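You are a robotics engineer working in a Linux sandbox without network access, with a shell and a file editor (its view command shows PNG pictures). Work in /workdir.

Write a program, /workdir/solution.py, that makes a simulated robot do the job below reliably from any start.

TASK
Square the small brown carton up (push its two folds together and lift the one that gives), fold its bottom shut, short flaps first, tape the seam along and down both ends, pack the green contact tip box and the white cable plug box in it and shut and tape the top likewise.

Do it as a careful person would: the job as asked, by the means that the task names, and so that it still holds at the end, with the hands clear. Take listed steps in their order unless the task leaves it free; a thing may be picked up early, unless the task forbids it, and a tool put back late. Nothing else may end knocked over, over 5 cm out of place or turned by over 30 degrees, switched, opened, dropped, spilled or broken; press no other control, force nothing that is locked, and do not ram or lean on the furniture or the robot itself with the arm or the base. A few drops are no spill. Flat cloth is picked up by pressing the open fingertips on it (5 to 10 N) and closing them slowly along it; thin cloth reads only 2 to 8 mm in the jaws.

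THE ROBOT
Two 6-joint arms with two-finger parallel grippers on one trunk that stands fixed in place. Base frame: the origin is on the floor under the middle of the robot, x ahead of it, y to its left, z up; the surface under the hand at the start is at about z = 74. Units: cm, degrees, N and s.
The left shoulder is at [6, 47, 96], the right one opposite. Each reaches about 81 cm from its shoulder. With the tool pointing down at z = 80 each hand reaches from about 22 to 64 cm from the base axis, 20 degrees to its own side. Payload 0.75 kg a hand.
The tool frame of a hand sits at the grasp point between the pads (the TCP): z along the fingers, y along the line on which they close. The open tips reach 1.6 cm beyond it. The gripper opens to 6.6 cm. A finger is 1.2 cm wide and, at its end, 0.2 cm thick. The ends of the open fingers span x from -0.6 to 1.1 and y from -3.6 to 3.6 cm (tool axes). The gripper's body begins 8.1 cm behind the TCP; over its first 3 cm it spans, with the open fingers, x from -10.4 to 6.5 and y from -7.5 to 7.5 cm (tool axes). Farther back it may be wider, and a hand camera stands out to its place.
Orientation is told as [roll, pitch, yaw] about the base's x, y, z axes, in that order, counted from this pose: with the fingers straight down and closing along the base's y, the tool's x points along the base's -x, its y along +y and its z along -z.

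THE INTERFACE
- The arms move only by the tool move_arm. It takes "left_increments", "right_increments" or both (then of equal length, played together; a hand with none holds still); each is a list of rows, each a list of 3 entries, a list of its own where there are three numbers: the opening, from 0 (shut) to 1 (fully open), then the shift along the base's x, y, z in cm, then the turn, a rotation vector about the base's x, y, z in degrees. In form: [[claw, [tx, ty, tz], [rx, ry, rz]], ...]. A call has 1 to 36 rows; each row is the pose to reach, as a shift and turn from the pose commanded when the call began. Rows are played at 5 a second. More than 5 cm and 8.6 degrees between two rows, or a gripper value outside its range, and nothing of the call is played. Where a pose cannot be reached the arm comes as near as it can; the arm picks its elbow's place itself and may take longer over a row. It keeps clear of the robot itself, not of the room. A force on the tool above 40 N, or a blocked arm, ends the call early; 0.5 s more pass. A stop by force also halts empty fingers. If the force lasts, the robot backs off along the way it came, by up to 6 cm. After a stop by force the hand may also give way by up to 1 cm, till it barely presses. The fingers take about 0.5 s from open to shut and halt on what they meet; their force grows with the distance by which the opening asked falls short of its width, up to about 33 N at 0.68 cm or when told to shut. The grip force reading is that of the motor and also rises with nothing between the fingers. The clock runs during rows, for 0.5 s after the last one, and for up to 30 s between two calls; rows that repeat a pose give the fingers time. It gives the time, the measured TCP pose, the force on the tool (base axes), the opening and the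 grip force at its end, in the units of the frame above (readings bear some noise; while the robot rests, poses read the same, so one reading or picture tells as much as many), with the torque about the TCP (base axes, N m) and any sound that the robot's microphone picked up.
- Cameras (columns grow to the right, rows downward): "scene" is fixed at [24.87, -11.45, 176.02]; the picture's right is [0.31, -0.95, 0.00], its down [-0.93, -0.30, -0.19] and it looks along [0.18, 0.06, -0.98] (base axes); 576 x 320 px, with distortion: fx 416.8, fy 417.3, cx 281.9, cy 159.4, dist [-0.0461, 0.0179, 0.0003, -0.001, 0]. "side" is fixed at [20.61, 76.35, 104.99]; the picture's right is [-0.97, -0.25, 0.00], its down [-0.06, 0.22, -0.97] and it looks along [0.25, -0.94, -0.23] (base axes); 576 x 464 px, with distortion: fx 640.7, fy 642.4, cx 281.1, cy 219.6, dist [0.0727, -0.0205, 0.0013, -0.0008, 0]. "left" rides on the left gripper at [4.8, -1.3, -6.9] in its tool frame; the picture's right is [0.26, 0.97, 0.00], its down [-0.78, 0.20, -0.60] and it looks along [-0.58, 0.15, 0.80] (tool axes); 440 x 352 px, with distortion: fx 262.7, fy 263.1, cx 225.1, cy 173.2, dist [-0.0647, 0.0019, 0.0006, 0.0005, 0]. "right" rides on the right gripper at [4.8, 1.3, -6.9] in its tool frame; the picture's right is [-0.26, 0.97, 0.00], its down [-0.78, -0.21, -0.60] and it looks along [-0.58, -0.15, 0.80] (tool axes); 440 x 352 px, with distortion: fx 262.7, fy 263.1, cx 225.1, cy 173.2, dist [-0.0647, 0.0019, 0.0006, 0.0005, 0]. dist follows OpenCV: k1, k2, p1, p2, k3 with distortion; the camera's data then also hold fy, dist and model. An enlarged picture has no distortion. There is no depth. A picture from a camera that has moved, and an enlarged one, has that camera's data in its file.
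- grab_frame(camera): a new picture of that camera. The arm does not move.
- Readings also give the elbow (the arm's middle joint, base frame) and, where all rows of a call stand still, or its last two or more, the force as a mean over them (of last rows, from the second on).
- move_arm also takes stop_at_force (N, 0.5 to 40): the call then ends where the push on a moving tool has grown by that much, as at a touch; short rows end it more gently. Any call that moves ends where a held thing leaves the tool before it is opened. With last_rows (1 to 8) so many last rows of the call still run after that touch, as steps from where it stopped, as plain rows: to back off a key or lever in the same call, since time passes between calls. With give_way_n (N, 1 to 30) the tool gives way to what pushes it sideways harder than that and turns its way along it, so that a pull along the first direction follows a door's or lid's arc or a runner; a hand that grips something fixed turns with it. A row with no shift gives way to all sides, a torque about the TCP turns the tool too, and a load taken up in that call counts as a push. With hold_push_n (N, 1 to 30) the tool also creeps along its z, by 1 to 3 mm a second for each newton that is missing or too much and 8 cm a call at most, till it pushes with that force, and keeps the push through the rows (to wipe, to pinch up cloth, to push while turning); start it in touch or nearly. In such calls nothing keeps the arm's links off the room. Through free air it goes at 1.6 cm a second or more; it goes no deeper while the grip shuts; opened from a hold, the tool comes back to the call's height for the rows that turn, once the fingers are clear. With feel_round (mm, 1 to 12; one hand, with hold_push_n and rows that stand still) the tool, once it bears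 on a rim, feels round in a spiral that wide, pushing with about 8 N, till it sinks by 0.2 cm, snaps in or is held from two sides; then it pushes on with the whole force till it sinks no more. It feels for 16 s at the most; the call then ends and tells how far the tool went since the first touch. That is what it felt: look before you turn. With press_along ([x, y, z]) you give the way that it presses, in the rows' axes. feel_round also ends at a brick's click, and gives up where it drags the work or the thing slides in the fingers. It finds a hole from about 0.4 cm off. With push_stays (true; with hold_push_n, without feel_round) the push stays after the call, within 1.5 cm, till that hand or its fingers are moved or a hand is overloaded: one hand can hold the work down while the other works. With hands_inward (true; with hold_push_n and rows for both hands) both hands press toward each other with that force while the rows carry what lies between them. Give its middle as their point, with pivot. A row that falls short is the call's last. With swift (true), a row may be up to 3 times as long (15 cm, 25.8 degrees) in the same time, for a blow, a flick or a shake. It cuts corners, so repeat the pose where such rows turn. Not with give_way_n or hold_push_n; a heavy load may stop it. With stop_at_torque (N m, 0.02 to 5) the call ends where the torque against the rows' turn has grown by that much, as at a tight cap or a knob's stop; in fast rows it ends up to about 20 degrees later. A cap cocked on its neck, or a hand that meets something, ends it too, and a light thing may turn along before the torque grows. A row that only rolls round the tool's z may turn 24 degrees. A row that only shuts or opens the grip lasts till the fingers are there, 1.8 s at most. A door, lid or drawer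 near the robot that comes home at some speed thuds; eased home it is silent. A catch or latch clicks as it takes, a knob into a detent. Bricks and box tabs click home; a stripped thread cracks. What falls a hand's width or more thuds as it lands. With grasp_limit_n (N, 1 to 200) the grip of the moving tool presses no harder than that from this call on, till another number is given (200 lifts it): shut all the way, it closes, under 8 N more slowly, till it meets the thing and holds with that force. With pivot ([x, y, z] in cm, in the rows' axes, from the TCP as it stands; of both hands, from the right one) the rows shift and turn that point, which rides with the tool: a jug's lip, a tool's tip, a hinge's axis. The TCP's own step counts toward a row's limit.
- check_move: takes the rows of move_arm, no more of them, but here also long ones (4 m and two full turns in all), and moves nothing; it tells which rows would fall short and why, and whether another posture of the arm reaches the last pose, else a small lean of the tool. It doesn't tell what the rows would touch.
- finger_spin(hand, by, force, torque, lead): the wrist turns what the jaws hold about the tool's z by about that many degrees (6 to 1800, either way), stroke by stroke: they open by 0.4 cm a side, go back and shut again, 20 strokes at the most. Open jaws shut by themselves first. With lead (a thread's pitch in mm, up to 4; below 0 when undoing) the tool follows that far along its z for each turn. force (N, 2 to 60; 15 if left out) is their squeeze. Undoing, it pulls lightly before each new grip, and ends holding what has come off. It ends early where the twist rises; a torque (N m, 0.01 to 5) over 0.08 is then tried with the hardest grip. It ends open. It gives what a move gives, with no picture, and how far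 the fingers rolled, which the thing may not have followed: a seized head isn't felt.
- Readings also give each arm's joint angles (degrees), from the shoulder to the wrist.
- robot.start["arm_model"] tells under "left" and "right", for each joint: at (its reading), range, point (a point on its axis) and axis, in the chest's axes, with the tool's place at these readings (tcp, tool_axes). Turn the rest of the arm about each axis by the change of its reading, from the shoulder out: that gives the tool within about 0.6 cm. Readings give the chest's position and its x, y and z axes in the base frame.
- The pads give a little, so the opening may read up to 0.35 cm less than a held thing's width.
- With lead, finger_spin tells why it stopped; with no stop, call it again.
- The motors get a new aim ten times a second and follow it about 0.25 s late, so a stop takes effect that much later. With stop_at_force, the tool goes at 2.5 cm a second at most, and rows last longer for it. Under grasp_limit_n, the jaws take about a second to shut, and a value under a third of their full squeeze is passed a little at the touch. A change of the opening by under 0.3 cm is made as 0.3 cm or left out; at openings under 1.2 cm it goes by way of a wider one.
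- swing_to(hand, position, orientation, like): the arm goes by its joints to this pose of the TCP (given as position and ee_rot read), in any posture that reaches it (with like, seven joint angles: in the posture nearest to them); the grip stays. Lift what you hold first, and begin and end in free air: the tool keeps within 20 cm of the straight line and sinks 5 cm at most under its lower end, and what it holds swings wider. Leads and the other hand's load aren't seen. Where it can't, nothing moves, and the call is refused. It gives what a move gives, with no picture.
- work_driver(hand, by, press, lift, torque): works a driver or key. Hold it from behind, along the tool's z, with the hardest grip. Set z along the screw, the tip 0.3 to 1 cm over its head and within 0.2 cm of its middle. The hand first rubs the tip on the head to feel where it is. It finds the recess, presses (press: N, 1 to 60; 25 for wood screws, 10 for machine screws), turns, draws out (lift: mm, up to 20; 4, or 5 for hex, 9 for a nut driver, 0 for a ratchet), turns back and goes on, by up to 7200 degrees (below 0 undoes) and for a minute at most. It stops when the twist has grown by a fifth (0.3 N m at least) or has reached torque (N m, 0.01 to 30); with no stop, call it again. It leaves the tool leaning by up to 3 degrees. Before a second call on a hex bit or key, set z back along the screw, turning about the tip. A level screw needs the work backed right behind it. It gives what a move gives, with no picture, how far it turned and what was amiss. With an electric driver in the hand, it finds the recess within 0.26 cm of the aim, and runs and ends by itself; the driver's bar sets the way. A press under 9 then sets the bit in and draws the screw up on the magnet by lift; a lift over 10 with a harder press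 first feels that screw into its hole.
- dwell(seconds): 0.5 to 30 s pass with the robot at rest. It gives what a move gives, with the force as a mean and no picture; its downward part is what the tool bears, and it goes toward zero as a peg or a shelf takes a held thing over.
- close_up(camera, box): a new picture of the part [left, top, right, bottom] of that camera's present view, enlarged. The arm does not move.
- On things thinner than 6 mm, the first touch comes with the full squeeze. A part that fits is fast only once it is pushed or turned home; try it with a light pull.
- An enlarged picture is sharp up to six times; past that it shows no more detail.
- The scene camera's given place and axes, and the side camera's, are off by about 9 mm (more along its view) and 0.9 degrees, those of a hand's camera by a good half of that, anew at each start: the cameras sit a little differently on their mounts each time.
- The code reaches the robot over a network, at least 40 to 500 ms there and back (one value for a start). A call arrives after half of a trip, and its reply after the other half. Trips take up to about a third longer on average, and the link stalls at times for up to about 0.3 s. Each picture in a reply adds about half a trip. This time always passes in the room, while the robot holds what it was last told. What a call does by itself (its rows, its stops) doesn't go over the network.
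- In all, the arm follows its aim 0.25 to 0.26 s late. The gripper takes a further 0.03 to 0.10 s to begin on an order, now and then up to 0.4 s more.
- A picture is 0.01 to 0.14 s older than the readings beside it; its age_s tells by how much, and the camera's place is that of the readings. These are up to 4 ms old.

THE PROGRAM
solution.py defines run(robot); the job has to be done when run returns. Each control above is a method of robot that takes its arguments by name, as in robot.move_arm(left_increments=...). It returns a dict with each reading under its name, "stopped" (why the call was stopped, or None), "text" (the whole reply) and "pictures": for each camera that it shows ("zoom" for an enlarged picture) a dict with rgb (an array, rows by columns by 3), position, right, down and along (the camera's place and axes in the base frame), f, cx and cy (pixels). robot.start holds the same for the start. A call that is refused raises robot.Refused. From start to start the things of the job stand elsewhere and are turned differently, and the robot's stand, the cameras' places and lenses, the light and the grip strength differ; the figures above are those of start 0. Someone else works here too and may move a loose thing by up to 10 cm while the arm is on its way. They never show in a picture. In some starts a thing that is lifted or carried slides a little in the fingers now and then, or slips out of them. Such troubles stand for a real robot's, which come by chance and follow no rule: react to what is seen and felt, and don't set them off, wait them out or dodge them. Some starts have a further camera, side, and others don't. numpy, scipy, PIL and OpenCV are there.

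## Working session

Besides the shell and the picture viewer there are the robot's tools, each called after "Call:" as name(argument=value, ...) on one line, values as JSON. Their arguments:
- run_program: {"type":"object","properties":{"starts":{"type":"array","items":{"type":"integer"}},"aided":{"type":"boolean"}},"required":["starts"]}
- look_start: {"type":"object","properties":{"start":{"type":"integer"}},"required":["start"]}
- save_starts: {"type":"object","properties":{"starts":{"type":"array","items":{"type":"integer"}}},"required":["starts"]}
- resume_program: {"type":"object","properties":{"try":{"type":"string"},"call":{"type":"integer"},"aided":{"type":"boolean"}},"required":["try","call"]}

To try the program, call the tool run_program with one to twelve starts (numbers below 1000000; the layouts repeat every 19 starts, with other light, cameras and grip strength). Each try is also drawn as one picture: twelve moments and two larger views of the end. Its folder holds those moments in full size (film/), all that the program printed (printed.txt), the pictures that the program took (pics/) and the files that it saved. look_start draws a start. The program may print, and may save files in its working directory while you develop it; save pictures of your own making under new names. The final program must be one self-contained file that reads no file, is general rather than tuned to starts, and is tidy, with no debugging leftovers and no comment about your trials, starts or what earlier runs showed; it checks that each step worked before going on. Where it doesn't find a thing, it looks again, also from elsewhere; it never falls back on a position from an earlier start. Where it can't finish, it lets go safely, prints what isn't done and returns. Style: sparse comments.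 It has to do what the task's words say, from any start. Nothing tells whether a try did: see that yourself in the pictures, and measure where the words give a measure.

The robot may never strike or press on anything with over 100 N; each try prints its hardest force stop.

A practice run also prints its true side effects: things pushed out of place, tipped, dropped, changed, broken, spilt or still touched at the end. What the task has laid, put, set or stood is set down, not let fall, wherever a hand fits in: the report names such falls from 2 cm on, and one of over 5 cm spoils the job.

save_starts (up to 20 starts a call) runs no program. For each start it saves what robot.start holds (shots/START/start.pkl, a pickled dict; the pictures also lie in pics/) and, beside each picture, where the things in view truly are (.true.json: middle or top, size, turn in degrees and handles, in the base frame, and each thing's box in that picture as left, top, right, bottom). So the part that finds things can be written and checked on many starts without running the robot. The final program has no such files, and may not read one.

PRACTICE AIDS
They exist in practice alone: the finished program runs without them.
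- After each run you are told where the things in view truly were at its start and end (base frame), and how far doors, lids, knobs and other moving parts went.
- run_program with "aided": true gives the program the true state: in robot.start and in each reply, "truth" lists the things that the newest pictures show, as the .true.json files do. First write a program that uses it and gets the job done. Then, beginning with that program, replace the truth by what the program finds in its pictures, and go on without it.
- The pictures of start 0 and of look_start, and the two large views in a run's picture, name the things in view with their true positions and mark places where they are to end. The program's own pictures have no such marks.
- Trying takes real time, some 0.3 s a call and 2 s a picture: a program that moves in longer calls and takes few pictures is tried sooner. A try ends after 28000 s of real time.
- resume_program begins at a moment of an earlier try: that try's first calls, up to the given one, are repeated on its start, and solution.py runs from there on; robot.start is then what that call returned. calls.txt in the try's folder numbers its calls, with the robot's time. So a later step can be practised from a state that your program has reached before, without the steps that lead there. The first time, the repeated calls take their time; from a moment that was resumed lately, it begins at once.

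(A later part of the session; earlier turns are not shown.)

View /workdir/runs/111_start200917/film.png

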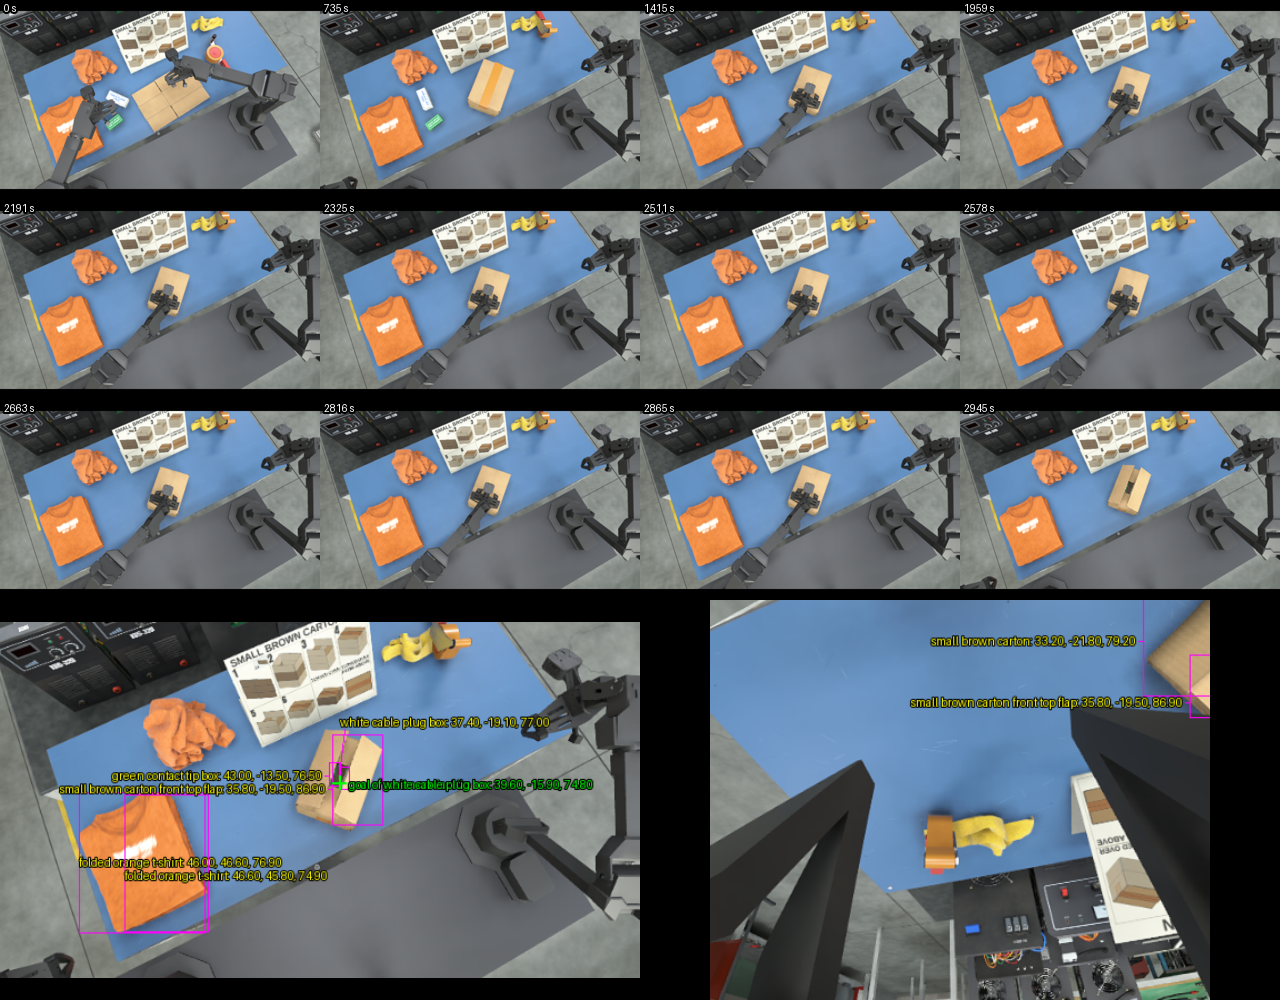

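View /workdir/m1.png

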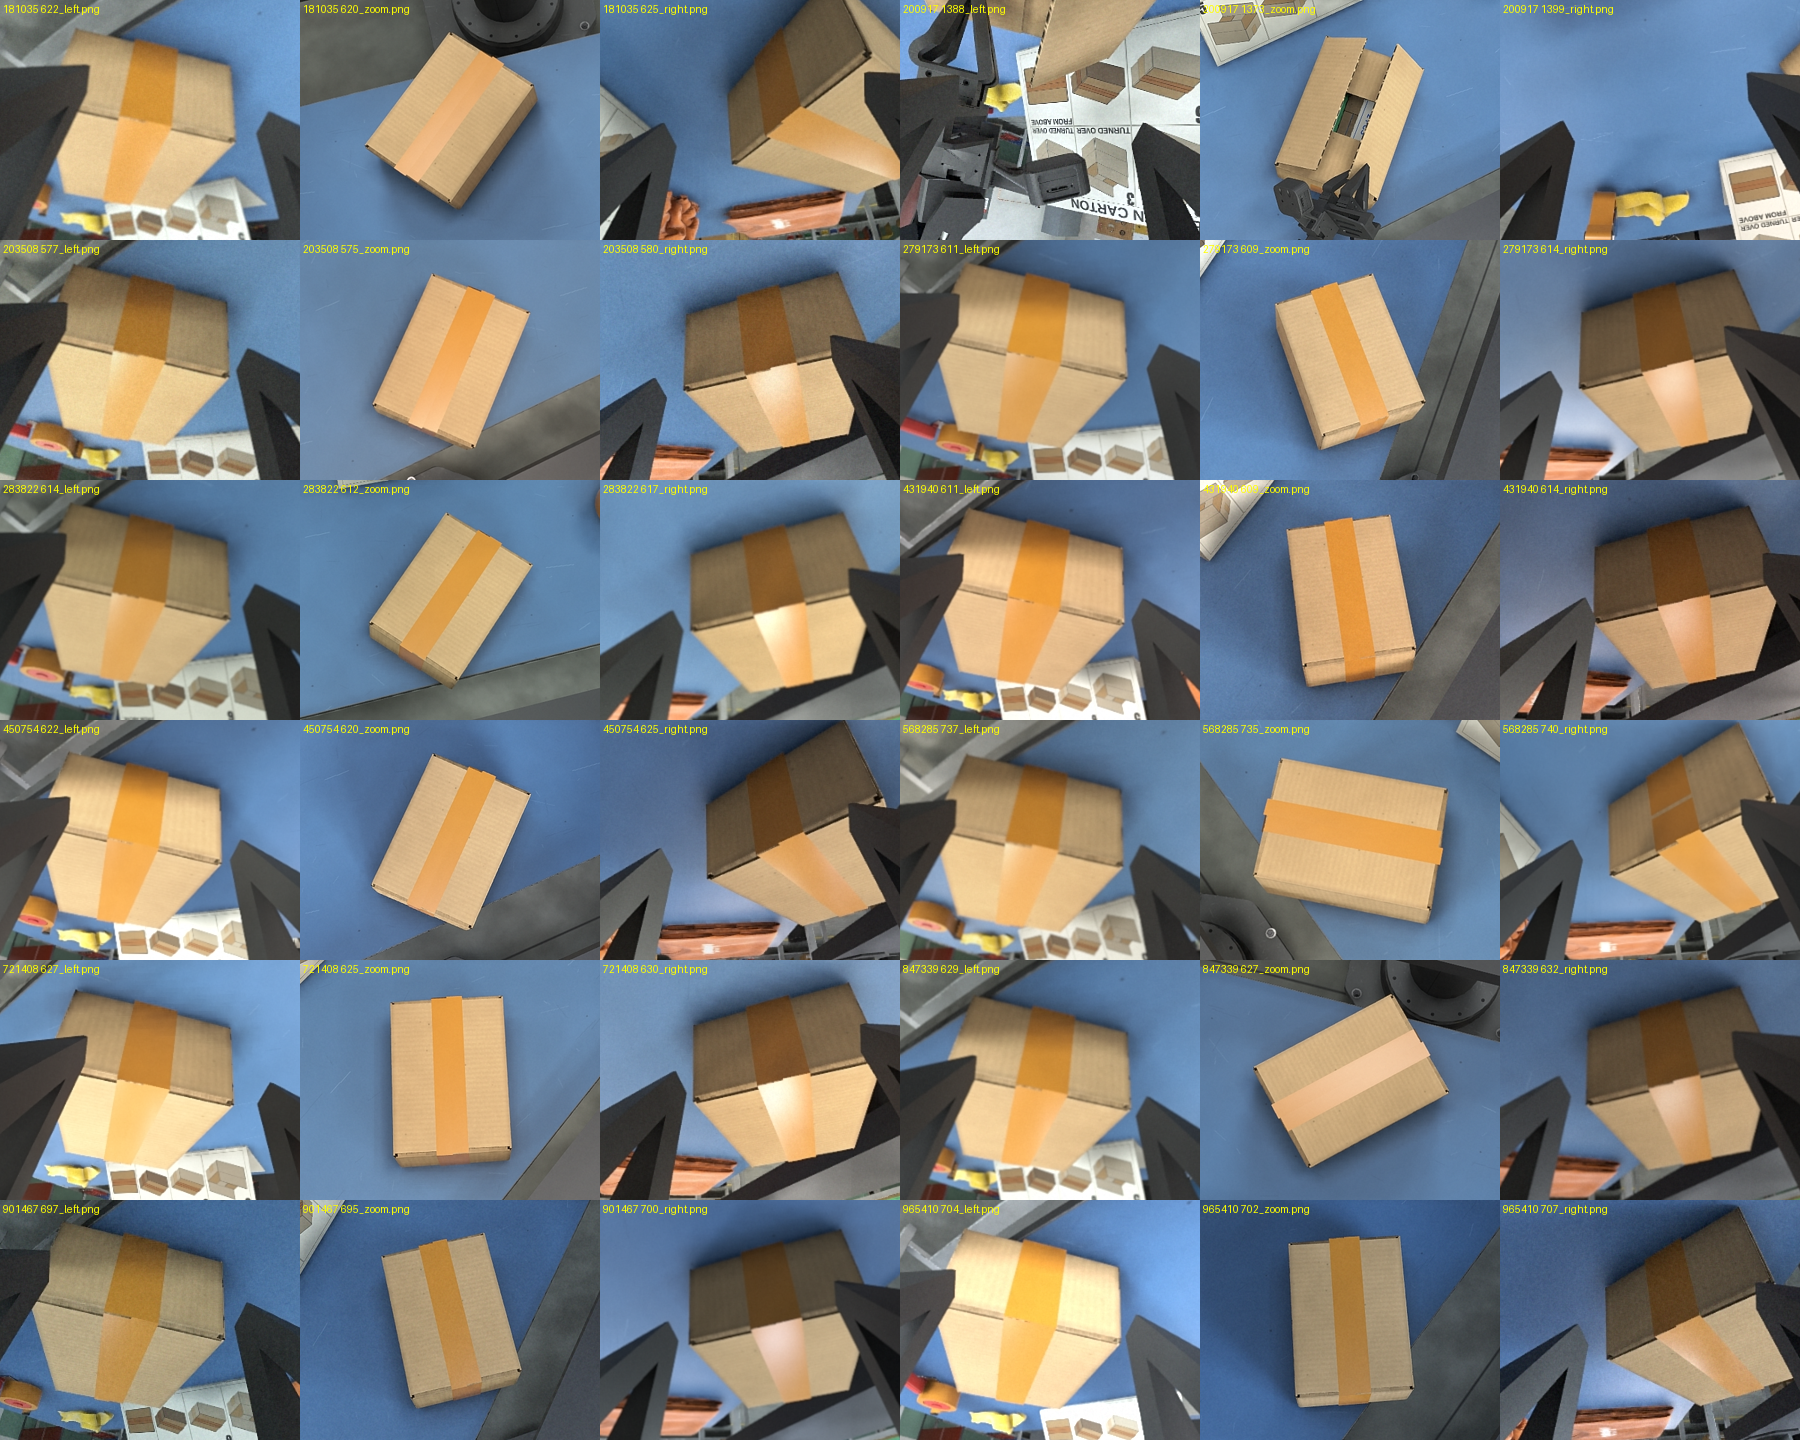

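```bash
cd /workdir; d=runs/111_start200917; ls $d $d/film; ls $d/pics | grep png | awk -F_ '{print $1"_"$2}' | sed -n '55,130p' | tr '\n' ' '; sed -n '262,330p' $d/calls.txt | tr '\n' ';'; cat dev/pics.py
```

```text
runs/111_start200917:
calls.txt
film
film.png
pics
printed.txt
solution.py

runs/111_start200917/film:
00_0s.png
01_735s.png
02_1415s.png
03_1959s.png
04_2191s.png
05_2325s.png
06_2511s.png
07_2578s.png
08_2663s.png
09_2816s.png
10_2865s.png
11_2945s.png
1026_zoom.png 1028_scene.png 1030_right.png 1031_zoom.png 1032_zoom.png 1034_scene.png 1036_right.png 1037_zoom.png 1039_scene.png 1041_right.png 1042_zoom.png 1044_right.png 1046_right.png 1048_right.png 1049_zoom.png 1050_zoom.png 1052_scene.png 1054_right.png 1055_zoom.png 1057_right.png 1059_right.png 1061_right.png 1062_zoom.png 1064_scene.png 1066_right.png 1067_zoom.png 1069_right.png 1071_right.png 1073_right.png 1074_zoom.png 1075_zoom.png 1080_zoom.png 1084_left.png 1085_zoom.png 1088_zoom.png 1101_left.png 1102_zoom.png 1111_scene.png 1113_right.png 1114_zoom.png 1116_scene.png 1118_right.png 1119_zoom.png 1121_right.png 1123_right.png 1125_right.png 1126_zoom.png 1127_zoom.png 1129_scene.png 112_right.png 1131_right.png 1132_zoom.png 1134_right.png 1136_right.png 1138_right.png 1139_zoom.png 113_zoom.png 1141_scene.png 1143_right.png 1144_zoom.png 1146_right.png 1148_right.png 1150_right.png 1151_zoom.png 1152_zoom.png 1154_scene.png 1156_right.png 1157_zoom.png 1159_scene.png 1161_right.png 1162_zoom.png 1163_zoom.png 1165_scene.png 1167_right.png 1168_zoom.png 116_left.png 262 566.9 s move_arm;263 567.1 s close_up;264 568.8 s move_arm;265 570.2 s move_arm;266 571.7 s move_arm;267 573.2 s move_arm;268 574.6 s move_arm;269 576.1 s move_arm;270 577.7 s move_arm;271 579.3 s move_arm;272 585.8 s move_arm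;273 587.0 s move_arm;274 588.1 s move_arm;275 589.2 s move_arm;276 590.5 s move_arm;277 591.7 s move_arm;278 593.0 s move_arm;279 594.2 s move_arm;280 595.3 s move_arm;281 600.3 s move_arm;282 602.2 s move_arm;283 609.2 s move_arm;284 610.6 s swing_to;285 615.6 s move_arm;286 623.6 s move_arm;287 625.4 s move_arm;288 629.2 s move_arm;289 630.1 s swing_to;290 630.4 s grab_frame;291 630.9 s close_up;292 634.6 s move_arm;293 634.8 s grab_frame;294 635.3 s close_up;295 639.1 s move_arm;296 639.3 s grab_frame;297 639.9 s close_up;298 643.5 s move_arm;299 643.8 s grab_frame;300 644.3 s close_up;301 649.1 s move_arm;302 649.3 s grab_frame;303 649.6 s close_up;304 651.2 s move_arm;305 652.3 s move_arm;306 654.0 s move_arm;307 655.6 s move_arm;308 655.8 s close_up;309 660.9 s move_arm;310 661.9 s swing_to;311 663.2 s move_arm;312 663.4 s grab_frame;313 664.0 s close_up;314 667.9 s move_arm;315 668.1 s grab_frame;316 668.6 s close_up;317 671.3 s move_arm;318 675.1 s move_arm;319 675.3 s grab_frame;320 675.8 s close_up;321 679.8 s move_arm;322 680.0 s grab_frame;323 680.5 s close_up;324 685.3 s move_arm;325 685.5 s grab_frame;326 685.9 s close_up;327 687.4 s move_arm;328 688.6 s move_arm;329 690.3 s move_arm;330 691.9 s move_arm;#!/usr/bin/env python3
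"""pics.py RUN/s:n ... : montage by call numbers from several tries; C=cols S=scale"""
import sys,glob,os
sys.path.insert(0,'/workdir/dev'); from mont import mont
def pic(run,n):
    d='/workdir/runs/'+run.replace('/','_start')
    calls=[l for l in open(d+'/calls.txt')]
    pics=sorted((f for f in glob.glob(d+'/pics/*.png') if not os.path.basename(f).startswith('000')),key=lambda f:int(os.path.basename(f).split('_')[0]))
    shots=[int(l.split()[0].rstrip(':')) for l in calls if 'grab_frame' in l or 'close_up' in l]
    shots=shots[len(shots)-len(pics):] if len(shots)>len(pics) else shots
    return pics[min(range(len(shots)),key=lambda i:abs(shots[i]-int(n)))]
if __name__=='__main__':
    mont([pic(*a.split(':')) for a in sys.argv[1:]],'/workdir/m1.png',int(os.environ.get('C',3)),float(os.environ.get('S',.7)))
```

```bash
cd /workdir; S=0.8 C=4 dev/pics.py 111/200917:{263,290,291,293,296,302,303,308,312,315,319,325,326,334,338,342}; sed -n '328,375p' runs/111_start200917/calls.txt | tr '\n' ';'; sed -n '/^class Thing/,/^class View/p' src/c_eye.py
```

```text
328 688.6 s move_arm;329 690.3 s move_arm;330 691.9 s move_arm;331 692.1 s close_up;332 697.4 s move_arm;333 698.8 s move_arm;334 699.0 s grab_frame;335 699.5 s close_up;336 703.6 s move_arm;337 703.9 s grab_frame;338 704.4 s close_up;339 707.2 s move_arm;340 711.3 s move_arm;341 711.5 s grab_frame;342 712.1 s close_up;343 716.2 s move_arm;344 716.4 s grab_frame;345 717.0 s close_up;346 721.3 s move_arm;347 721.6 s grab_frame;348 721.9 s close_up;349 723.4 s move_arm;350 724.6 s move_arm;351 726.3 s move_arm;352 727.9 s move_arm;353 728.1 s close_up;354 733.2 s move_arm;355 734.5 s move_arm;356 734.8 s grab_frame;357 735.3 s close_up;358 739.6 s move_arm;359 739.8 s grab_frame;360 740.4 s close_up;361 743.1 s move_arm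;362 747.5 s move_arm;363 747.7 s grab_frame;364 748.2 s close_up;365 752.5 s move_arm;366 752.7 s grab_frame;367 753.3 s close_up;368 757.6 s move_arm;369 757.9 s grab_frame;370 758.2 s close_up;371 759.7 s move_arm;372 760.9 s move_arm;373 762.7 s move_arm;374 764.2 s move_arm;375 764.5 s close_up;class Thing:
    """Something made of convex solids. Its place is x, y and yaw, then any angles that its shape has."""
    backdrop, least_fit, tolerance = "blue", 0.7, 0.2

    def __init__(self, name, colour, *solids):
        self.name, self.colour, self.solids = name, colour, solids
        self.size = np.ptp(np.vstack(solids), axis=0)

    def shape(self):
        return self.solids

    def expect(self, guess):
        """Where to begin a fit, and how far off that may be."""
        return guess, vec(3, 3, 12, 12)[:len(guess)]

    def at(self, place):
        return [corners @ rot(Z, place[2]).T + on_table(place) for corners in self.shape(*place[3:])]


class Box(Thing):
    def __init__(self, name, colour, length, width, height):
        super().__init__(name, colour, block((-length / 2, length / 2), (-width / 2, width / 2), (0, height)))

    def roll_over(self):
        self.__init__(self.name, self.colour, *self.size[[0, 2, 1]])


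def turned(corners, axis, angle, about):
    return (corners - about) @ rot(axis, angle).T + about


class Sleeve(Thing):
    """The carton lying on a long wall, from flat to square; its place is the middle of that wall."""

    def shape(self, angle=2):
        bottom, right, left, top, near_fold, far_fold = self.solids
        shift = 17 * vec(cos(angle) - cos(2), 0, sin(angle) - sin(2))
        return (bottom, turned(right, -Y, angle - 2, vec(12.15, 0, BOARD)), turned(left, -Y, angle - 2, vec(-11.95, 0, BOARD)),
                top + shift, near_fold, far_fold + shift)


class Carton(Thing):
    """The standing carton; x runs along it to the robot's right, y across it away from the robot."""
    backdrop, least_fit, tolerance = "plain", 0.6, 0.35

    def expect(self, guess):
        return vec(*guess[:3], 2, *guess[4:]), vec(3, 3, 12, 4, *np.where(guess[4:] % 90, 12, 2.5))

    def shape(self, skew, far, near, left, right):
        top = self.size[2] * Z
        long_flap, short_flap = block((-11.85, 11.85), (8.5, 8.85), (0, FLAP)), block((12, 12.35), (-8.3, 8.3), (0, 8.3))
        flaps = [turned(long_flap, X, far, 8.5 * Y), turned(long_flap, X, near, 8.5 * Y) * vec(1, -1, 1),
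                 turned(short_flap, -Y, right, 12 * X), turned(short_flap, -Y, left, 12 * X) * vec(-1, 1, 1)]
        shear = np.eye(3) + sin(skew) * np.outer(Y, X)
        return [self.solids[0] @ shear] + [(flap + top) @ shear for flap in flaps]


def panel(x, half, z):
    return vec(*[(i, j, h + k) for i, h in zip(x, z) for j in (-half, half) for k in (0, BOARD)])


FLAT = Sleeve("flat carton", "brown",
              panel((-11.65, 12), 13.65, (0, 0)), panel((12.3, 28.7), 13.37, (0, 0.6)),
              panel((-11.7, 4.7), 13.37, (0.3, 0.95)), panel((5, 28.92), 13.73, (0.95, 1)),
              block((-12.07, 0), (-5, 5), (0, 0.67)), block((17, 29.32), (-5, 5), (0.6, 1.35)))
UPTURNED = Carton("carton", "brown", block((-12.35, 12.35), (-8.85, 8.85), (0, 18.65)))
UPRIGHT = Carton("carton", "brown", block((-12.35, 12.35), (-8.85, 8.85), (0, 10.25)))
GREEN_BOX = Box("green contact tip box", "green", 9.92, 4.96, 3.48)
WHITE_BOX = Box("white cable plug box", "white", 12.54, 5.58, 4.5)
GUN = Thing("tape gun", "fiery", drum(5.3, (0.5, 5.3)), block((-18.4, -5.6), (-3.9, -1.7), (1.2, 4.6)))
ROLLER = vec(10.35, -6.1, 3)
HANGING_GUN = Thing("tape gun", "warm", GUN.solids[0], block((-18.4, -5.6), (-3.8, -1.8), (1.6, 4.6)),
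                    np.vstack([drum(1.2, (-2.4, 2.3)) + ROLLER, block((3,), (-3,), (0.6, 5.3))]))


class FallenGun(Thing):
    least_fit, tolerance = 0.42, 0.5

    def __init__(self, pitch, roll):
        solids = [corners @ (rot(Y, -pitch) @ rot(X, roll)).T for corners in HANGING_GUN.solids]
        super().__init__("tape gun", "warm", *(corners - np.vstack(solids)[:, 2].min() * Z for corners in solids))
        self.pitch = pitch


OVERTURNED_GUN = FallenGun(3, 180)
GUNS_ON_EDGE = FallenGun(22, -90), FallenGun(-49, -90), FallenGun(173, -90)
GUNS = GUN, OVERTURNED_GUN, *GUNS_ON_EDGE


def fit_outlines(scene, start, spread, things, slack):
    """Settings for which the outlines of the solids lie on the rims seen.

    scene(settings) gives a list of views and, for each thing, a list of solids.
    Returns the settings, how unsure each is, and the share of the rims that fit.
    """
    def misses(x):
        views, models = scene(x)
        outlines = [views[i].misses(models[k], rays, ends[i, k]) for (i, k), rays in rims.items()]
        return np.concatenate([(x - start) / spread, *outlines])

    def weighed(x):
        found = misses(x)
        found[len(x):] *= np.sqrt(1 / (1 + (found[len(x):] / width) ** 2))
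        return found

    x, rims = start, {}
    for width in (12, 6, 3, 2, 2):
        views, models = scene(x)
        if width in (12, 3):
            rims = {(i, k): view.rim(thing, model, slack if width == 12 else 1.5)
                    for i, view in enumerate(views) for k, (thing, model) in enumerate(zip(things, models))}
            rims = {key: rays for key, rays in rims.items() if len(rays)}
        ends = {(i, k): views[i].match(models[k], rays) for (i, k), rays in rims.items()}
        fit = least_squares(weighed, x, max_nfev=8)
        x = fit.x
    fitting = np.abs(misses(x)[len(x):]) < 3
    return x, np.sqrt(np.diag(np.linalg.inv(fit.jac.T @ fit.jac))), fitting.sum() / (len(fitting) + 1)


def spot(view, thing, yaws, shoulder, near, within):
    """Rough place of a thing, where a patch of its colour and shape lies on the table."""
    angles = () if near is None else near[3:]
    height = np.vstack(thing.shape(*angles))[:, 2].max()
    colours = view.from_above(TABLE + max(0.6 * height, height - 2))
    inside = getattr(colours, thing.colour)
    if isinstance(thing, Carton):
        inside = footprint([MAP[part] for part in blobs(closed(inside, 9), 1)])
    best, top = None, 0.55
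    for yaw in yaws if not isinstance(thing, Carton) else near[2] + vec(*yaws):
        solids = thing.at((0, 0, yaw, *angles))
        around = stencil(solids, 2.5)
        core = np.pad(stencil(solids), (len(around) - len(stencil(solids))) // 2)
        score = share(inside, core) + share(0.4 * colours.blue - 0.6 * inside, around & ~core)
        score[np.linalg.norm(MAP[..., :2] - shoulder[:2], axis=2) > 85] = 0
        if near is not None:
            score[np.linalg.norm(MAP[..., :2] - near[:2], axis=2) > within] = 0
        if score.max() > top:
            best, top = vec(*MAP.reshape(-1, 3)[score.argmax()][:2], yaw, *angles), score.max()
    return best


def on_handle(gun, from_end):
    end, root = gun.solids[1].reshape(2, 4, 3).mean(axis=1)
    return end + from_end * unit(root - end)


def gun_likeness(views, gun, place):
    """Area of the gun's colours inside its outline, less that of the bare table."""
    solids, likeness = gun.at(place), 0
    for view in views:
        whole, handle, colours = view.fill(solids), view.fill(solids[1:2]), view.colours
        pixels = int(colours.red[handle].sum()) + int(colours.fiery[whole].sum()) - int(colours.blue[whole].sum())
        likeness += pixels / view.scale(on_table(place, 4)) ** 2
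    return likeness


def spot_gun(view, gun):
    """Rough place of the gun if it lies that way, going by its red handle."""
    guesses = []
    for part in blobs(view.colours.red)[:4]:
        ray = view.axes @ vec(*view.slopes_at(np.argwhere(part).mean(axis=0)[::-1]), 1)
        for handle in (on_handle(gun, 3.5), on_handle(gun, 6.5)):
            point = view.position + ray * (TABLE + handle[2] - view.position[2]) / ray[2]
            guesses += [vec(*(point - rot(Z, yaw) @ handle)[:2], yaw) for yaw in range(-180, 180, 8) if 15 < point[0] < 85]
    best = max(guesses, key=lambda guess: gun_likeness([view], gun, guess), default=None)
    handle = best is not None and view.fill(gun.at(best)[1:2])
    return best if (handle & view.colours.red).sum() > 0.3 * np.sum(handle) else None


class Eyes:
    """The cameras, placed where they truly are."""

    def __init__(self, arms):
        self.arms = arms
        self.corrections = {name: np.zeros(6) for name in ("left", "right", "scene")}
        self.calibrated = False
        self.overhead = "scene", View(arms.robot.start["pictures"]["scene"]), None

    def shoot(self, camera, box=None):
        """A view as the robot reports it, with the joints of the arm that carries the camera."""
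        if box is None:
            picture = self.arms.robot.grab_frame(camera=camera)["pictures"][camera]
        else:
            picture = self.arms.robot.close_up(camera=camera, box=box)["pictures"]["zoom"]
        view, hand = View(picture), getattr(self.arms, camera, None)
        if hand is None:
            return camera, view, None
        tool = hand.reading
        return camera, view.moved(tool.R.T, (view.position - tool.p) @ tool.R), hand.motors

    def place(self, shot):
        camera, view, motors = shot
        correction = self.corrections[camera]
        view = view.moved(from_rotvec(correction[:3]), view.position + correction[3:])
        if motors is None:
            return view
        hand = getattr(self.arms, camera)
        tool = hand.pose_of(motors + hand.offsets)
        return view.moved(tool.R, tool.p + tool.R @ view.position)

    def view(self, camera):
        return self.place(self.shoot(camera))

    def shoot_round(self, solids, border=5.0):
        """An enlarged overhead picture of these solids."""
        whole, corners = self.place(self.overhead), np.vstack(solids)
        pixels = whole.project(corners)
        border *= whole.scale(corners.mean(axis=0))
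        low = np.clip(pixels.min(axis=0) - border, 0, vec(*whole.size) - 30)
        high = np.clip(pixels.max(axis=0) + border, low + 30, whole.size)
        return self.shoot("scene", [int(v) for v in (*low, *high)])

    def view_round(self, solids, border=5.0):
        return self.place(self.shoot_round(solids, border))

    def locate(self, thing, guess, views):
        """Exact place of a thing that lies near the guess, or None."""
        start, spread = thing.expect(guess)
        place, unsure, fitting = fit_outlines(lambda x: (views, [thing.at(x)]), start, spread, [thing], 3)
        sure = unsure[:2].max() < thing.tolerance and unsure[2] < 1.5
        good = sure and fitting > thing.least_fit / (1 if self.calibrated else 2)
        return vec(*place[:4], *guess[4:]) if good and (np.abs(place - start) < 4 * spread)[:4].all() else None

    def calibrate(self, shots, places):
        """Find the joint offsets and camera mounts that explain all outlines of the things at once."""
        def scene(x):
            self.arms.left.offsets, self.arms.right.offsets = x[:6], x[6:12]
            self.corrections = dict(zip(self.corrections, x[12:30].reshape(3, 6)))
            return [self.place(shot) for shot in shots], [thing.at(p) for thing, p in zip(places, x[30:].reshape(-1, 3))]

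        spread = np.concatenate([[0.3, 0.25, 0.25, 1, 0.75, 1] * 2, [0.15, 0.15, 0.15, 0.12, 0.12, 0.2] * 2,
                                 [0.25, 0.25, 0.25, 0.25, 0.25, 0.45], [10] * 3 * len(places)])
        x, unsure, fitting = fit_outlines(scene, np.concatenate([np.zeros(30), *places.values()]), spread, list(places), 5)
        scene(x)
        places.update(zip(places, x[30:].reshape(-1, 3)))
        self.calibrated = fitting > 0.93 and unsure[[0, 1, 2, 3, 4, 6, 7, 8, 9, 10]].max() < 0.2
        return self.calibrated
```

View /workdir/m1.png

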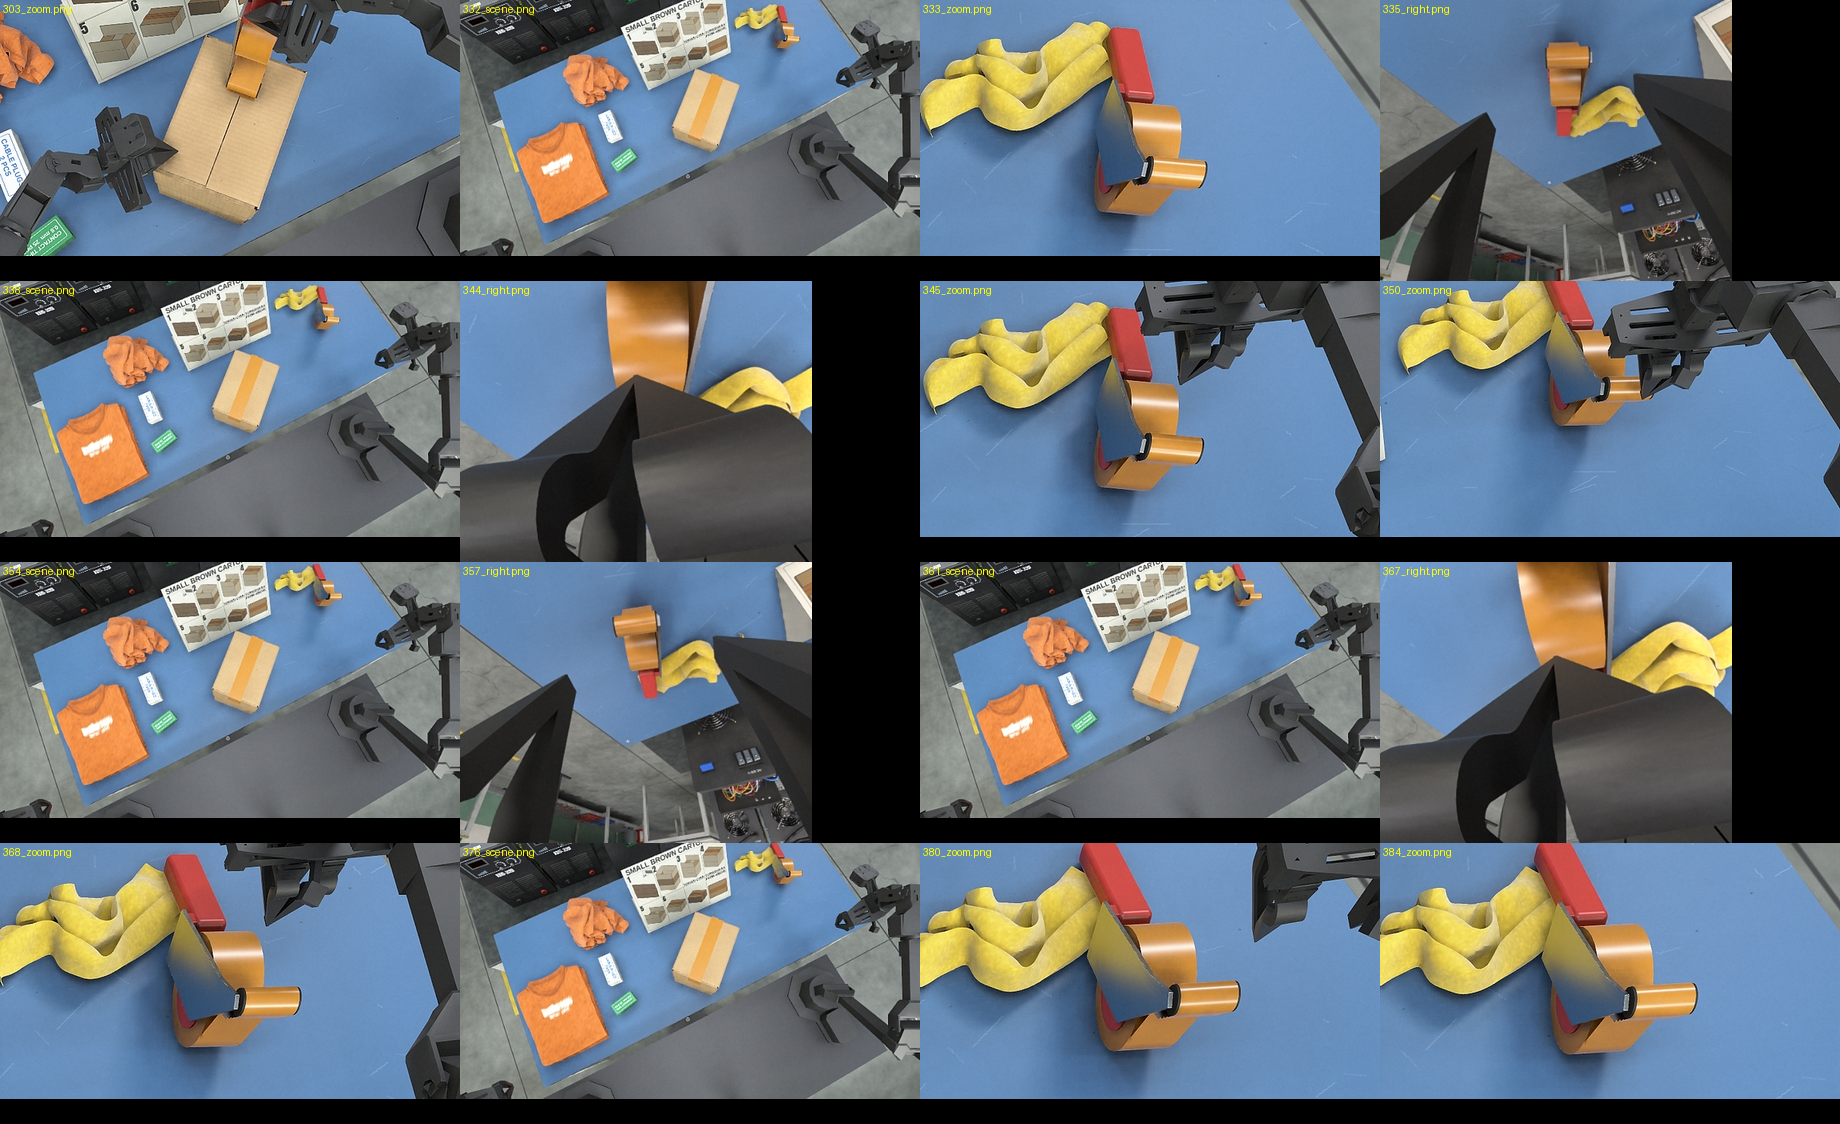

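```bash
cd /workdir; dev/b.py survey; sed -n '1,/^def restore/p' src/dev_head.py | cut -c1-220; d=runs/111_start965410; awk '{printf "%s:%d%s ", $1, $2, ($4=="move_arm"?"":substr($4,1,2))}' $d/calls.txt | cut -c1-6000 | tail -c 4200
```

```text
# ---- dev
import json, pickle, base64, time, traceback, zlib
np.set_printoptions(precision=2, suppress=True, linewidth=200)
CAP=1250
MOCK=globals().get('MOCK',False)
def print(*a): pass
def log(*a):
    open('log.txt','a').write(' '.join(f'{x:.2f}' if isinstance(x,(float,np.floating)) else str(x) for x in a)+'\n')
class Spy:
    "counts calls, logs odd replies"
    def __init__(s,robot,n=0): s.r=robot; s.n=n; s.cap=n+CAP; s.start=robot.start; s.Refused=robot.Refused; s.truth=robot.start.get('truth'); s.last={}
    def __getattr__(s,name):
        if name.startswith('__'): raise AttributeError(name)
        def f(**kw):
            try: r=getattr(s.r,name)(**kw)
            except s.r.Refused as e:
                log('  refused',name,str(e)[:200]); s.n+=1; raise
            s.n+=1
            if s.n>s.cap: raise RuntimeError('too many calls')
            if r.get('truth'): s.truth=r['truth']
            if name in('move_arm','swing_to','dwell'):
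                s.last=r
                extra=[l for l in r['text'].split('\n') if l and not l.startswith(('clock','left_','right_','chest','left joints','right joints','stops so far'))]
                if extra and not MOCK: log('  >>',s.n,' | '.join(extra)[:200])
            return r
        return f
def things(t):
    if isinstance(t,dict): t=t.get('things',t)
    return {x['name'].replace('small brown carton','c').replace(' bottom flap','B').replace(' top flap','T').replace(' wall','W').replace('c ','').strip():x for x in t or []}
def tell(t,skip=('bus bar','shirt','cloth','leaflet','box','gun','rag','towel','inside')):
    T=things(t); W=[T[n]['now'] if n!='backW' else 180-T[n]['now'] for n in ('leftW','rightW','backW') if n in T]
    return (f'W{W[0]:.1f} ' if W else '')+' '.join(f"{n}:{x['now']:.0f}" if 'now' in x else f"{n}:{x.get('centre',x.get('top'))} y{x.get('yaw')} t{x.get('tilt')}" for n,x in sorted(T.items()) if not any(k in n for k in s
JOB=None
def errs(h): return f"{h.name[0]}{h.at.p-h.goal.p}"
def probe(tag,pic=False,cam='scene'):
    r=JOB.arms.robot
    if pic: r.grab_frame(camera=cam)
    log('  ',r.n,tag,errs(JOB.left),errs(JOB.right),tell(r.truth) if pic else '')
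_travel=Arms.travel
def _travel2(self,paths,*a,**k):
    _travel(self,paths,*a,**k)
    for h in paths:
        d=np.abs(h.q-h.motors-h.offsets).max()
        if d>8: log('  !! posture',self.robot.n,h.name,h.q,h.motors)
Arms.travel=_travel2
_cal=Eyes.calibrate
def _cal2(self,shots,places):
    pickle.dump({'shots':[(s[0],{k:v for k,v in s[1].__dict__.items() if k!='colours'},s[2]) for s in shots],'places':list(places.values())},open('cal.pkl','wb'))
    ok=_cal(self,shots,places); log('  cal',ok,len(shots),self.arms.left.offsets,self.arms.right.offsets); return ok
Eyes.calibrate=_cal2
TN={'flat carton':'c','carton':'c','tape gun':'red tape gun'}
_loc=Eyes.locate
def true_place(thing,truth):
    T=things(truth); t=T.get(TN.get(thing.name,thing.name))
    if not t or 'centre' not in t: return None
    c=vec(*t['centre'])
    if thing is GUN: c=c+rot(Z,t['yaw'])@vec(3.45,1.07,0)
    if isinstance(thing,Carton):
        W=[T[n]['now'] if n!='backW' else 180-T[n]['now'] for n in ('leftW','rightW','backW') if n in T] or [90]
        c=c+8.68*heading(t['yaw']+(W[0] if thing is UPTURNED else -90))
    return vec(c[0],c[1],t['yaw'])
def _loc2(self,thing,guess,views,*a,**k):
    p=_loc(self,thing,guess,views,*a,**k); t=true_place(thing,self.arms.robot.truth); e=''
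    if t is not None and p is not None: e=np.r_[p[:2]-t[:2],wrap(p[2]-t[2],180)].round(1)
    if not MOCK and (isinstance(thing,Carton) or thing is GUN or p is None):
        pickle.dump((thing.name,thing.size[2],guess,[{k:v for k,v in w.__dict__.items() if k!='colours'} for w in views],self.arms.robot.truth),open(f'loc_{self.arms.robot.n}.pkl','wb'))
    log('  see',self.arms.robot.n,thing.name[:5],len(views),p.round(1) if p is not None else f'None near {guess.round()}',e); return p
Eyes.locate=_loc2
NAMED={n:v for n,v in globals().items() if isinstance(v,Thing)}|{f'EDGE{i}':g for i,g in enumerate(GUNS_ON_EDGE)}
class _P(pickle.Pickler):
    def persistent_id(s,o):
        if isinstance(o,Thing): return ('T',next(n for n,v in NAMED.items() if v is o),None)
        if isinstance(o,Pose): return ('P',pickle.dumps(tuple(o)),None)
class _U(pickle.Unpickler):
    def persistent_load(s,i): return NAMED[i[1]] if i[0]=='T' else Pose(*pickle.loads(i[1]))
def dump(job):
    import io
    o=job.eyes.overhead[1]; o={k:(v[:1,:1] if k=='rgb' else v) for k,v in o.__dict__.items() if k!='colours'}
    d={k:v for k,v in job.__dict__.items() if k not in('arms','eyes','left','right')}
    f=io.BytesIO(); _P(f).dump(([h.__dict__ for h in (job.left,job.right)],(job.eyes.corrections,job.eyes.calibrated),o,d,job.arms.robot.n,job.arms.rips,[b.size for b in BOXES])); return zlib.compress(f.getvalue())
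def undump(b):
    import io
    return _U(io.BytesIO(zlib.decompress(b))).load()
def restore(robot,b):
r 184:350cl 185:352 186:353 187:354 188:356 189:360 190:362 191:364 192:365 193:371 194:371gr 195:371gr 196:371cl 197:373 198:375 199:379 200:381 201:383 202:388 203:388gr 204:389cl 205:393 206:395sw 207:401 208:401gr 209:401cl 210:403 211:404 212:406 213:406cl 214:408 215:408cl 216:413 217:415 218:419 219:421 220:425 221:427 222:429 223:432 224:435 225:438 226:439 227:440 228:441 229:443 230:444 231:445 232:446 233:453 234:453gr 235:453cl 236:457 237:457gr 238:457cl 239:459 240:461 241:467 242:470 243:475 244:475cl 245:478 246:478cl 247:483 248:486 249:487 250:488 251:489 252:490 253:492 254:493 255:494 256:495 257:496 258:497 259:504 260:505sw 261:511 262:511gr 263:511cl 264:514 265:515 266:516 267:517 268:518 269:520 270:525 271:525gr 272:526cl 273:534 274:537 275:537gr 276:538 277:539 278:540 279:542 280:543 281:543cl 282:551 283:554 284:557 285:557cl 286:559 287:559cl 288:561 289:562 290:563 291:564 292:565 293:566 294:567 295:568 296:569 297:573 298:574 299:575 300:577 301:578 302:583 303:585 304:586 305:587 306:588 307:589 308:589cl 309:590 310:591 311:593 312:594 313:595 314:596 315:598 316:599 317:605 318:606 319:607 320:608 321:609 322:614 323:616 324:621 325:629 326:630 327:638 328:640 329:641 330:642 331:644 332:645 333:646 334:654 335:656 336:656gr 337:657cl 338:658 339:658cl 340:658cl 341:665 342:665gr 343:671 344:676 345:676gr 346:681 347:681cl 348:686 349:687sw 350:692 351:693sw 352:701 353:702 354:702gr 355:702gr 356:703cl 357:704 358:705 359:706 360:707 361:708 362:711 363:714 364:716 365:723 366:723gr 367:724gr 368:724cl 369:725 370:726 371:727 372:729 373:732 374:734 375:736 376:738 377:740 378:745 379:747sw 380:753 381:754sw 382:759 383:759cl 384:759cl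 385:759cl 386:759cl 387:759cl 388:767 389:767gr 390:769 391:770 392:771 393:772 394:773 395:775 396:779 397:779gr 398:779cl 399:781 400:782 401:783 402:785 403:787 404:788 405:792 406:797 407:797cl 408:798cl 409:798cl 410:804 411:804gr 412:806 413:807 414:808 415:809 416:810 417:812 418:816 419:816gr 420:816cl 421:817 422:818 423:819 424:821 425:823 426:825 427:828 428:834 429:834cl 430:834cl 431:834cl 432:834cl 433:834cl 434:840 435:840gr 436:840gr 437:840cl 438:843 439:844 440:848 441:850 442:852 443:858 444:858gr 445:858cl 446:863 447:864sw 448:869 449:869gr 450:869cl 451:871 452:872 453:874 454:874cl 455:878 456:878cl 457:884 458:885 459:886 460:890 461:892 462:897 463:899 464:901 465:904 466:907 467:910 468:911 469:912 470:913 471:914 472:916 473:917 474:918 475:919 476:925 477:925gr 478:925cl 479:927 480:928 481:930 482:935 483:938 484:944 485:944cl 486:946 487:946cl 488:952 489:954 490:956 491:957 492:958 493:959 494:960 495:961 496:963 497:964 498:965 499:972 500:973 501:974sw 502:980 503:980gr 504:980cl 505:984 506:985 507:986 508:987 509:989 510:994 511:994gr 512:995cl 513:1003 514:1005 515:1005gr 516:1006 517:1007 518:1008 519:1010 520:1012 521:1012cl 522:1014 523:1022 524:1023sw 525:1023gr 526:1023cl 527:1024cl 528:1025 529:1025gr 530:1026cl 531:1034 532:1035 533:1035gr 534:1036 535:1037 536:1038 537:1040 538:1041 539:1042cl 540:1050 541:1050 542:1053 543:1053cl 544:1055 545:1055cl 546:1057 547:1058 548:1059 549:1060 550:1061 551:1063 552:1064 553:1065 554:1066 555:1067 556:1070 557:1074 558:1081 559:1083 560:1085 561:1086 562:1094 563:1095 564:1095gr 565:1096cl 566:1096cl 567:1097 568:1097gr 569:1098cl 570:1106 571:1107 572:1107gr 573:1108 574:1109 575:1110 576:1112 577:1113 578:1113cl 579:1116 580:1124 581:1125 582:1125sw 583:1125gr 584:1126cl 585:1126cl 586:1128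 587:1128gr 588:1128cl 589:1136 590:1137 591:1137gr 592:1138 593:1139 594:1140 595:1142 596:1144 597:1144cl 598:1152 599:1153 600:1156 601:1156cl 602:1158 603:1158cl 604:1160 605:1161 606:1162 607:1163 608:1165 609:1166 610:1170 611:1171 612:1172 613:1174 614:1175 615:1180 616:1181sw 617:1183 618:1184 619:1185 620:1186 621:1187 622:1187cl 623:1189 624:1190 625:1191 626:1192 627:1194 628:1195 629:1196 630:1198 631:1204 632:1205 633:1206 634:1207 635:1208 636:1209 637:1214 638:1216 639:1222 640:1229 641:1236 642:1238 643:1240 644:1241 645:1249 646:1249gr 647:1249cl 648:1251 649:1251cl 650:1251cl 651:1257 652:1258gr 653:1264 654:1270 655:1270gr 656:1275 657:1277 658:1277gr 659:1277cl 
```

Call:
run_program(starts=[200917,965410], aided=true)

```text
start 200917: the program ran to its end; ended at 113 s after 48 calls; force stops 0; side effects: none; picture: runs/112_start200917/film.png
truly, at the start (base frame, cm): small brown carton middle [36.2, -7.4, 74.2], turned -84.0 degrees; green contact tip box middle [37.4, 21.5, 75.7], turned 102.0 degrees; small brown carton inside top [31.7, -7.8, 82.8], turned -84.0 degrees; white cable plug box middle [49.2, 14.2, 76.2], turned -141.0 degrees; small brown carton back wall middle [37.9, -24.3, 75.2], turned to 178.0 degrees (shut 90.0, open 0.0); small brown carton right wall middle [38.2, -27.8, 74.5], turned to 2.0 degrees (shut 90.0, open 0.0); small brown carton back top flap middle [47.2, -23.4, 75.2], turned to 0.0 degrees (shut 90.0, open 0.0); small brown carton back bottom flap middle [28.5, -25.2, 75.2], turned to 0.0 degrees (shut 90.0, open 0.0); small brown carton right top flap middle [47.1, -26.9, 74.5], turned to -0.0 degrees (shut 90.0, open 0.0); small brown carton right bottom flap middle [29.3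, -28.7, 74.5], turned to -0.0 degrees (shut 90.0, open 0.0); small brown carton left wall middle [35.8, -3.9, 74.9], turned to 2.0 degrees (shut 90.0, open 0.0); small brown carton front top flap middle [45.5, -6.5, 74.2], turned to 0.0 degrees (shut 90.0, open 0.0); small brown carton front bottom flap middle [26.8, -8.3, 74.2], turned to 0.0 degrees (shut 90.0, open 0.0); small brown carton left top flap middle [44.8, -3.0, 74.9], turned to 0.0 degrees (shut 90.0, open 0.0); small brown carton left bottom flap middle [26.9, -4.8, 74.9], turned to 0.0 degrees (shut 90.0, open 0.0); carton leaflet middle [71.0, -21.0, 87.3], turned -90.0 degrees
truly, at the end (base frame, cm): small brown carton middle [36.2, -7.4, 74.2], turned -84.0 degrees; green contact tip box middle [37.4, 21.5, 75.7], turned 102.0 degrees; small brown carton inside top [31.7, -7.8, 82.8], turned -84.0 degrees; white cable plug box middle [49.2, 14.2, 76.2], turned -141.0 degrees; folded orange t-shirt middle [46.0, 46.6, 76.9], turned -89.0 degrees; red tape gun middle [45.0, -54.5, 76.9], turned 0.0 degrees; folded orange t-shirt middle [46.6, 45.8, 74.9], turned -91.0 degrees; small brown carton right bottom flap middle [29.3, -28.7, 74.5], turned to -0.0 degrees (shut 90.0, open 0.0)
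truly, parts that move: small brown carton back wall turns from 90 (shut) to 0 (open) degrees: 178 at the start, 178 to 178 on the way, 178 at the end; small brown carton right wall turns from 90 (shut) to 0 (open) degrees: 2 at the start, 2 to 2 on the way, 2 at the end; small brown carton back top flap turns from 90 (shut) to 0 (open) degrees: 0 at the start, 0 to 0 on the way, 0 at the end; small brown carton back bottom flap turns from 90 (shut) to 0 (open) degrees: 0 at the start, 0 to 0 on the way, 0 at the end; small brown carton right top flap turns from 90 (shut) to 0 (open) degrees: -0 at the start, -0 to -0 on the way, -0 at the end; small brown carton right bottom flap turns from 90 (shut) to 0 (open) degrees: -0 at the start, -0 to -0 on the way, -0 at the end; small brown carton left wall turns from 90 (shut) to 0 (open) degrees: 2 at the start, 2 to 2 on the way, 2 at the end; small brown carton front top flap turns from 90 (shut) to 0 (open) degrees: 0 at the start, 0 to 0 on the way, 0 at the end

start 965410: the program ran to its end; ended at 104 s after 48 calls; force stops 0; side effects: none; picture: runs/112_start965410/film.png
truly, at the start (base frame, cm): green contact tip box middle [46.7, 13.8, 75.7], turned 57.0 degrees; small brown carton inside top [44.1, -10.1, 82.8], turned -72.0 degrees; white cable plug box middle [58.4, 14.1, 76.2], turned 93.0 degrees; small brown carton left bottom flap middle [38.7, -8.1, 74.9], turned to 0.0 degrees (shut 90.0, open 0.0); small brown carton front bottom flap middle [39.4, -11.6, 74.2], turned to 0.0 degrees (shut 90.0, open 0.0); small brown carton left wall middle [47.3, -5.4, 74.9], turned to 2.0 degrees (shut 90.0, open 0.0); small brown carton back bottom flap middle [44.6, -27.8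, 75.2], turned to 0.0 degrees (shut 90.0, open 0.0); small brown carton right bottom flap middle [46.0, -31.0, 74.5], turned to -0.0 degrees (shut 90.0, open 0.0); small brown carton back wall middle [53.5, -25.0, 75.2], turned to 178.0 degrees (shut 90.0, open 0.0); small brown carton left top flap middle [55.8, -2.7, 74.9], turned to 0.0 degrees (shut 90.0, open 0.0); small brown carton front top flap middle [57.3, -5.9, 74.2], turned to 0.0 degrees (shut 90.0, open 0.0)
truly, at the end (base frame, cm): small brown carton middle [48.3, -8.8, 74.2], turned -72.0 degrees; green contact tip box middle [46.7, 13.8, 75.7], turned 57.0 degrees; small brown carton inside top [44.1, -10.1, 82.8], turned -72.0 degrees; white cable plug box middle [58.4, 14.1, 76.2], turned 93.0 degrees
truly, parts that move: small brown carton left bottom flap turns from 90 (shut) to 0 (open) degrees: 0 at the start, 0 to 0 on the way, 0 at the end; small brown carton front bottom flap turns from 90 (shut) to 0 (open) degrees: 0 at the start, 0 to 0 on the way, 0 at the end; small brown carton left wall turns from 90 (shut) to 0 (open) degrees: 2 at the start, 2 to 2 on the way, 2 at the end; small brown carton back bottom flap turns from 90 (shut) to 0 (open) degrees: 0 at the start, 0 to 0 on the way, 0 at the end; small brown carton right bottom flap turns from 90 (shut) to 0 (open) degrees: -0 at the start, -0 to -0 on the way, -0 at the end; small brown carton back wall turns from 90 (shut) to 0 (open) degrees: 178 at the start, 178 to 178 on the way, 178 at the end; small brown carton left top flap turns from 90 (shut) to 0 (open) degrees: 0 at the start, 0 to 0 on the way, 0 at the end; small brown carton front top flap turns from 90 (shut) to 0 (open) degrees: 0 at the start, 0 to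 0 on the way, 0 at the end
```

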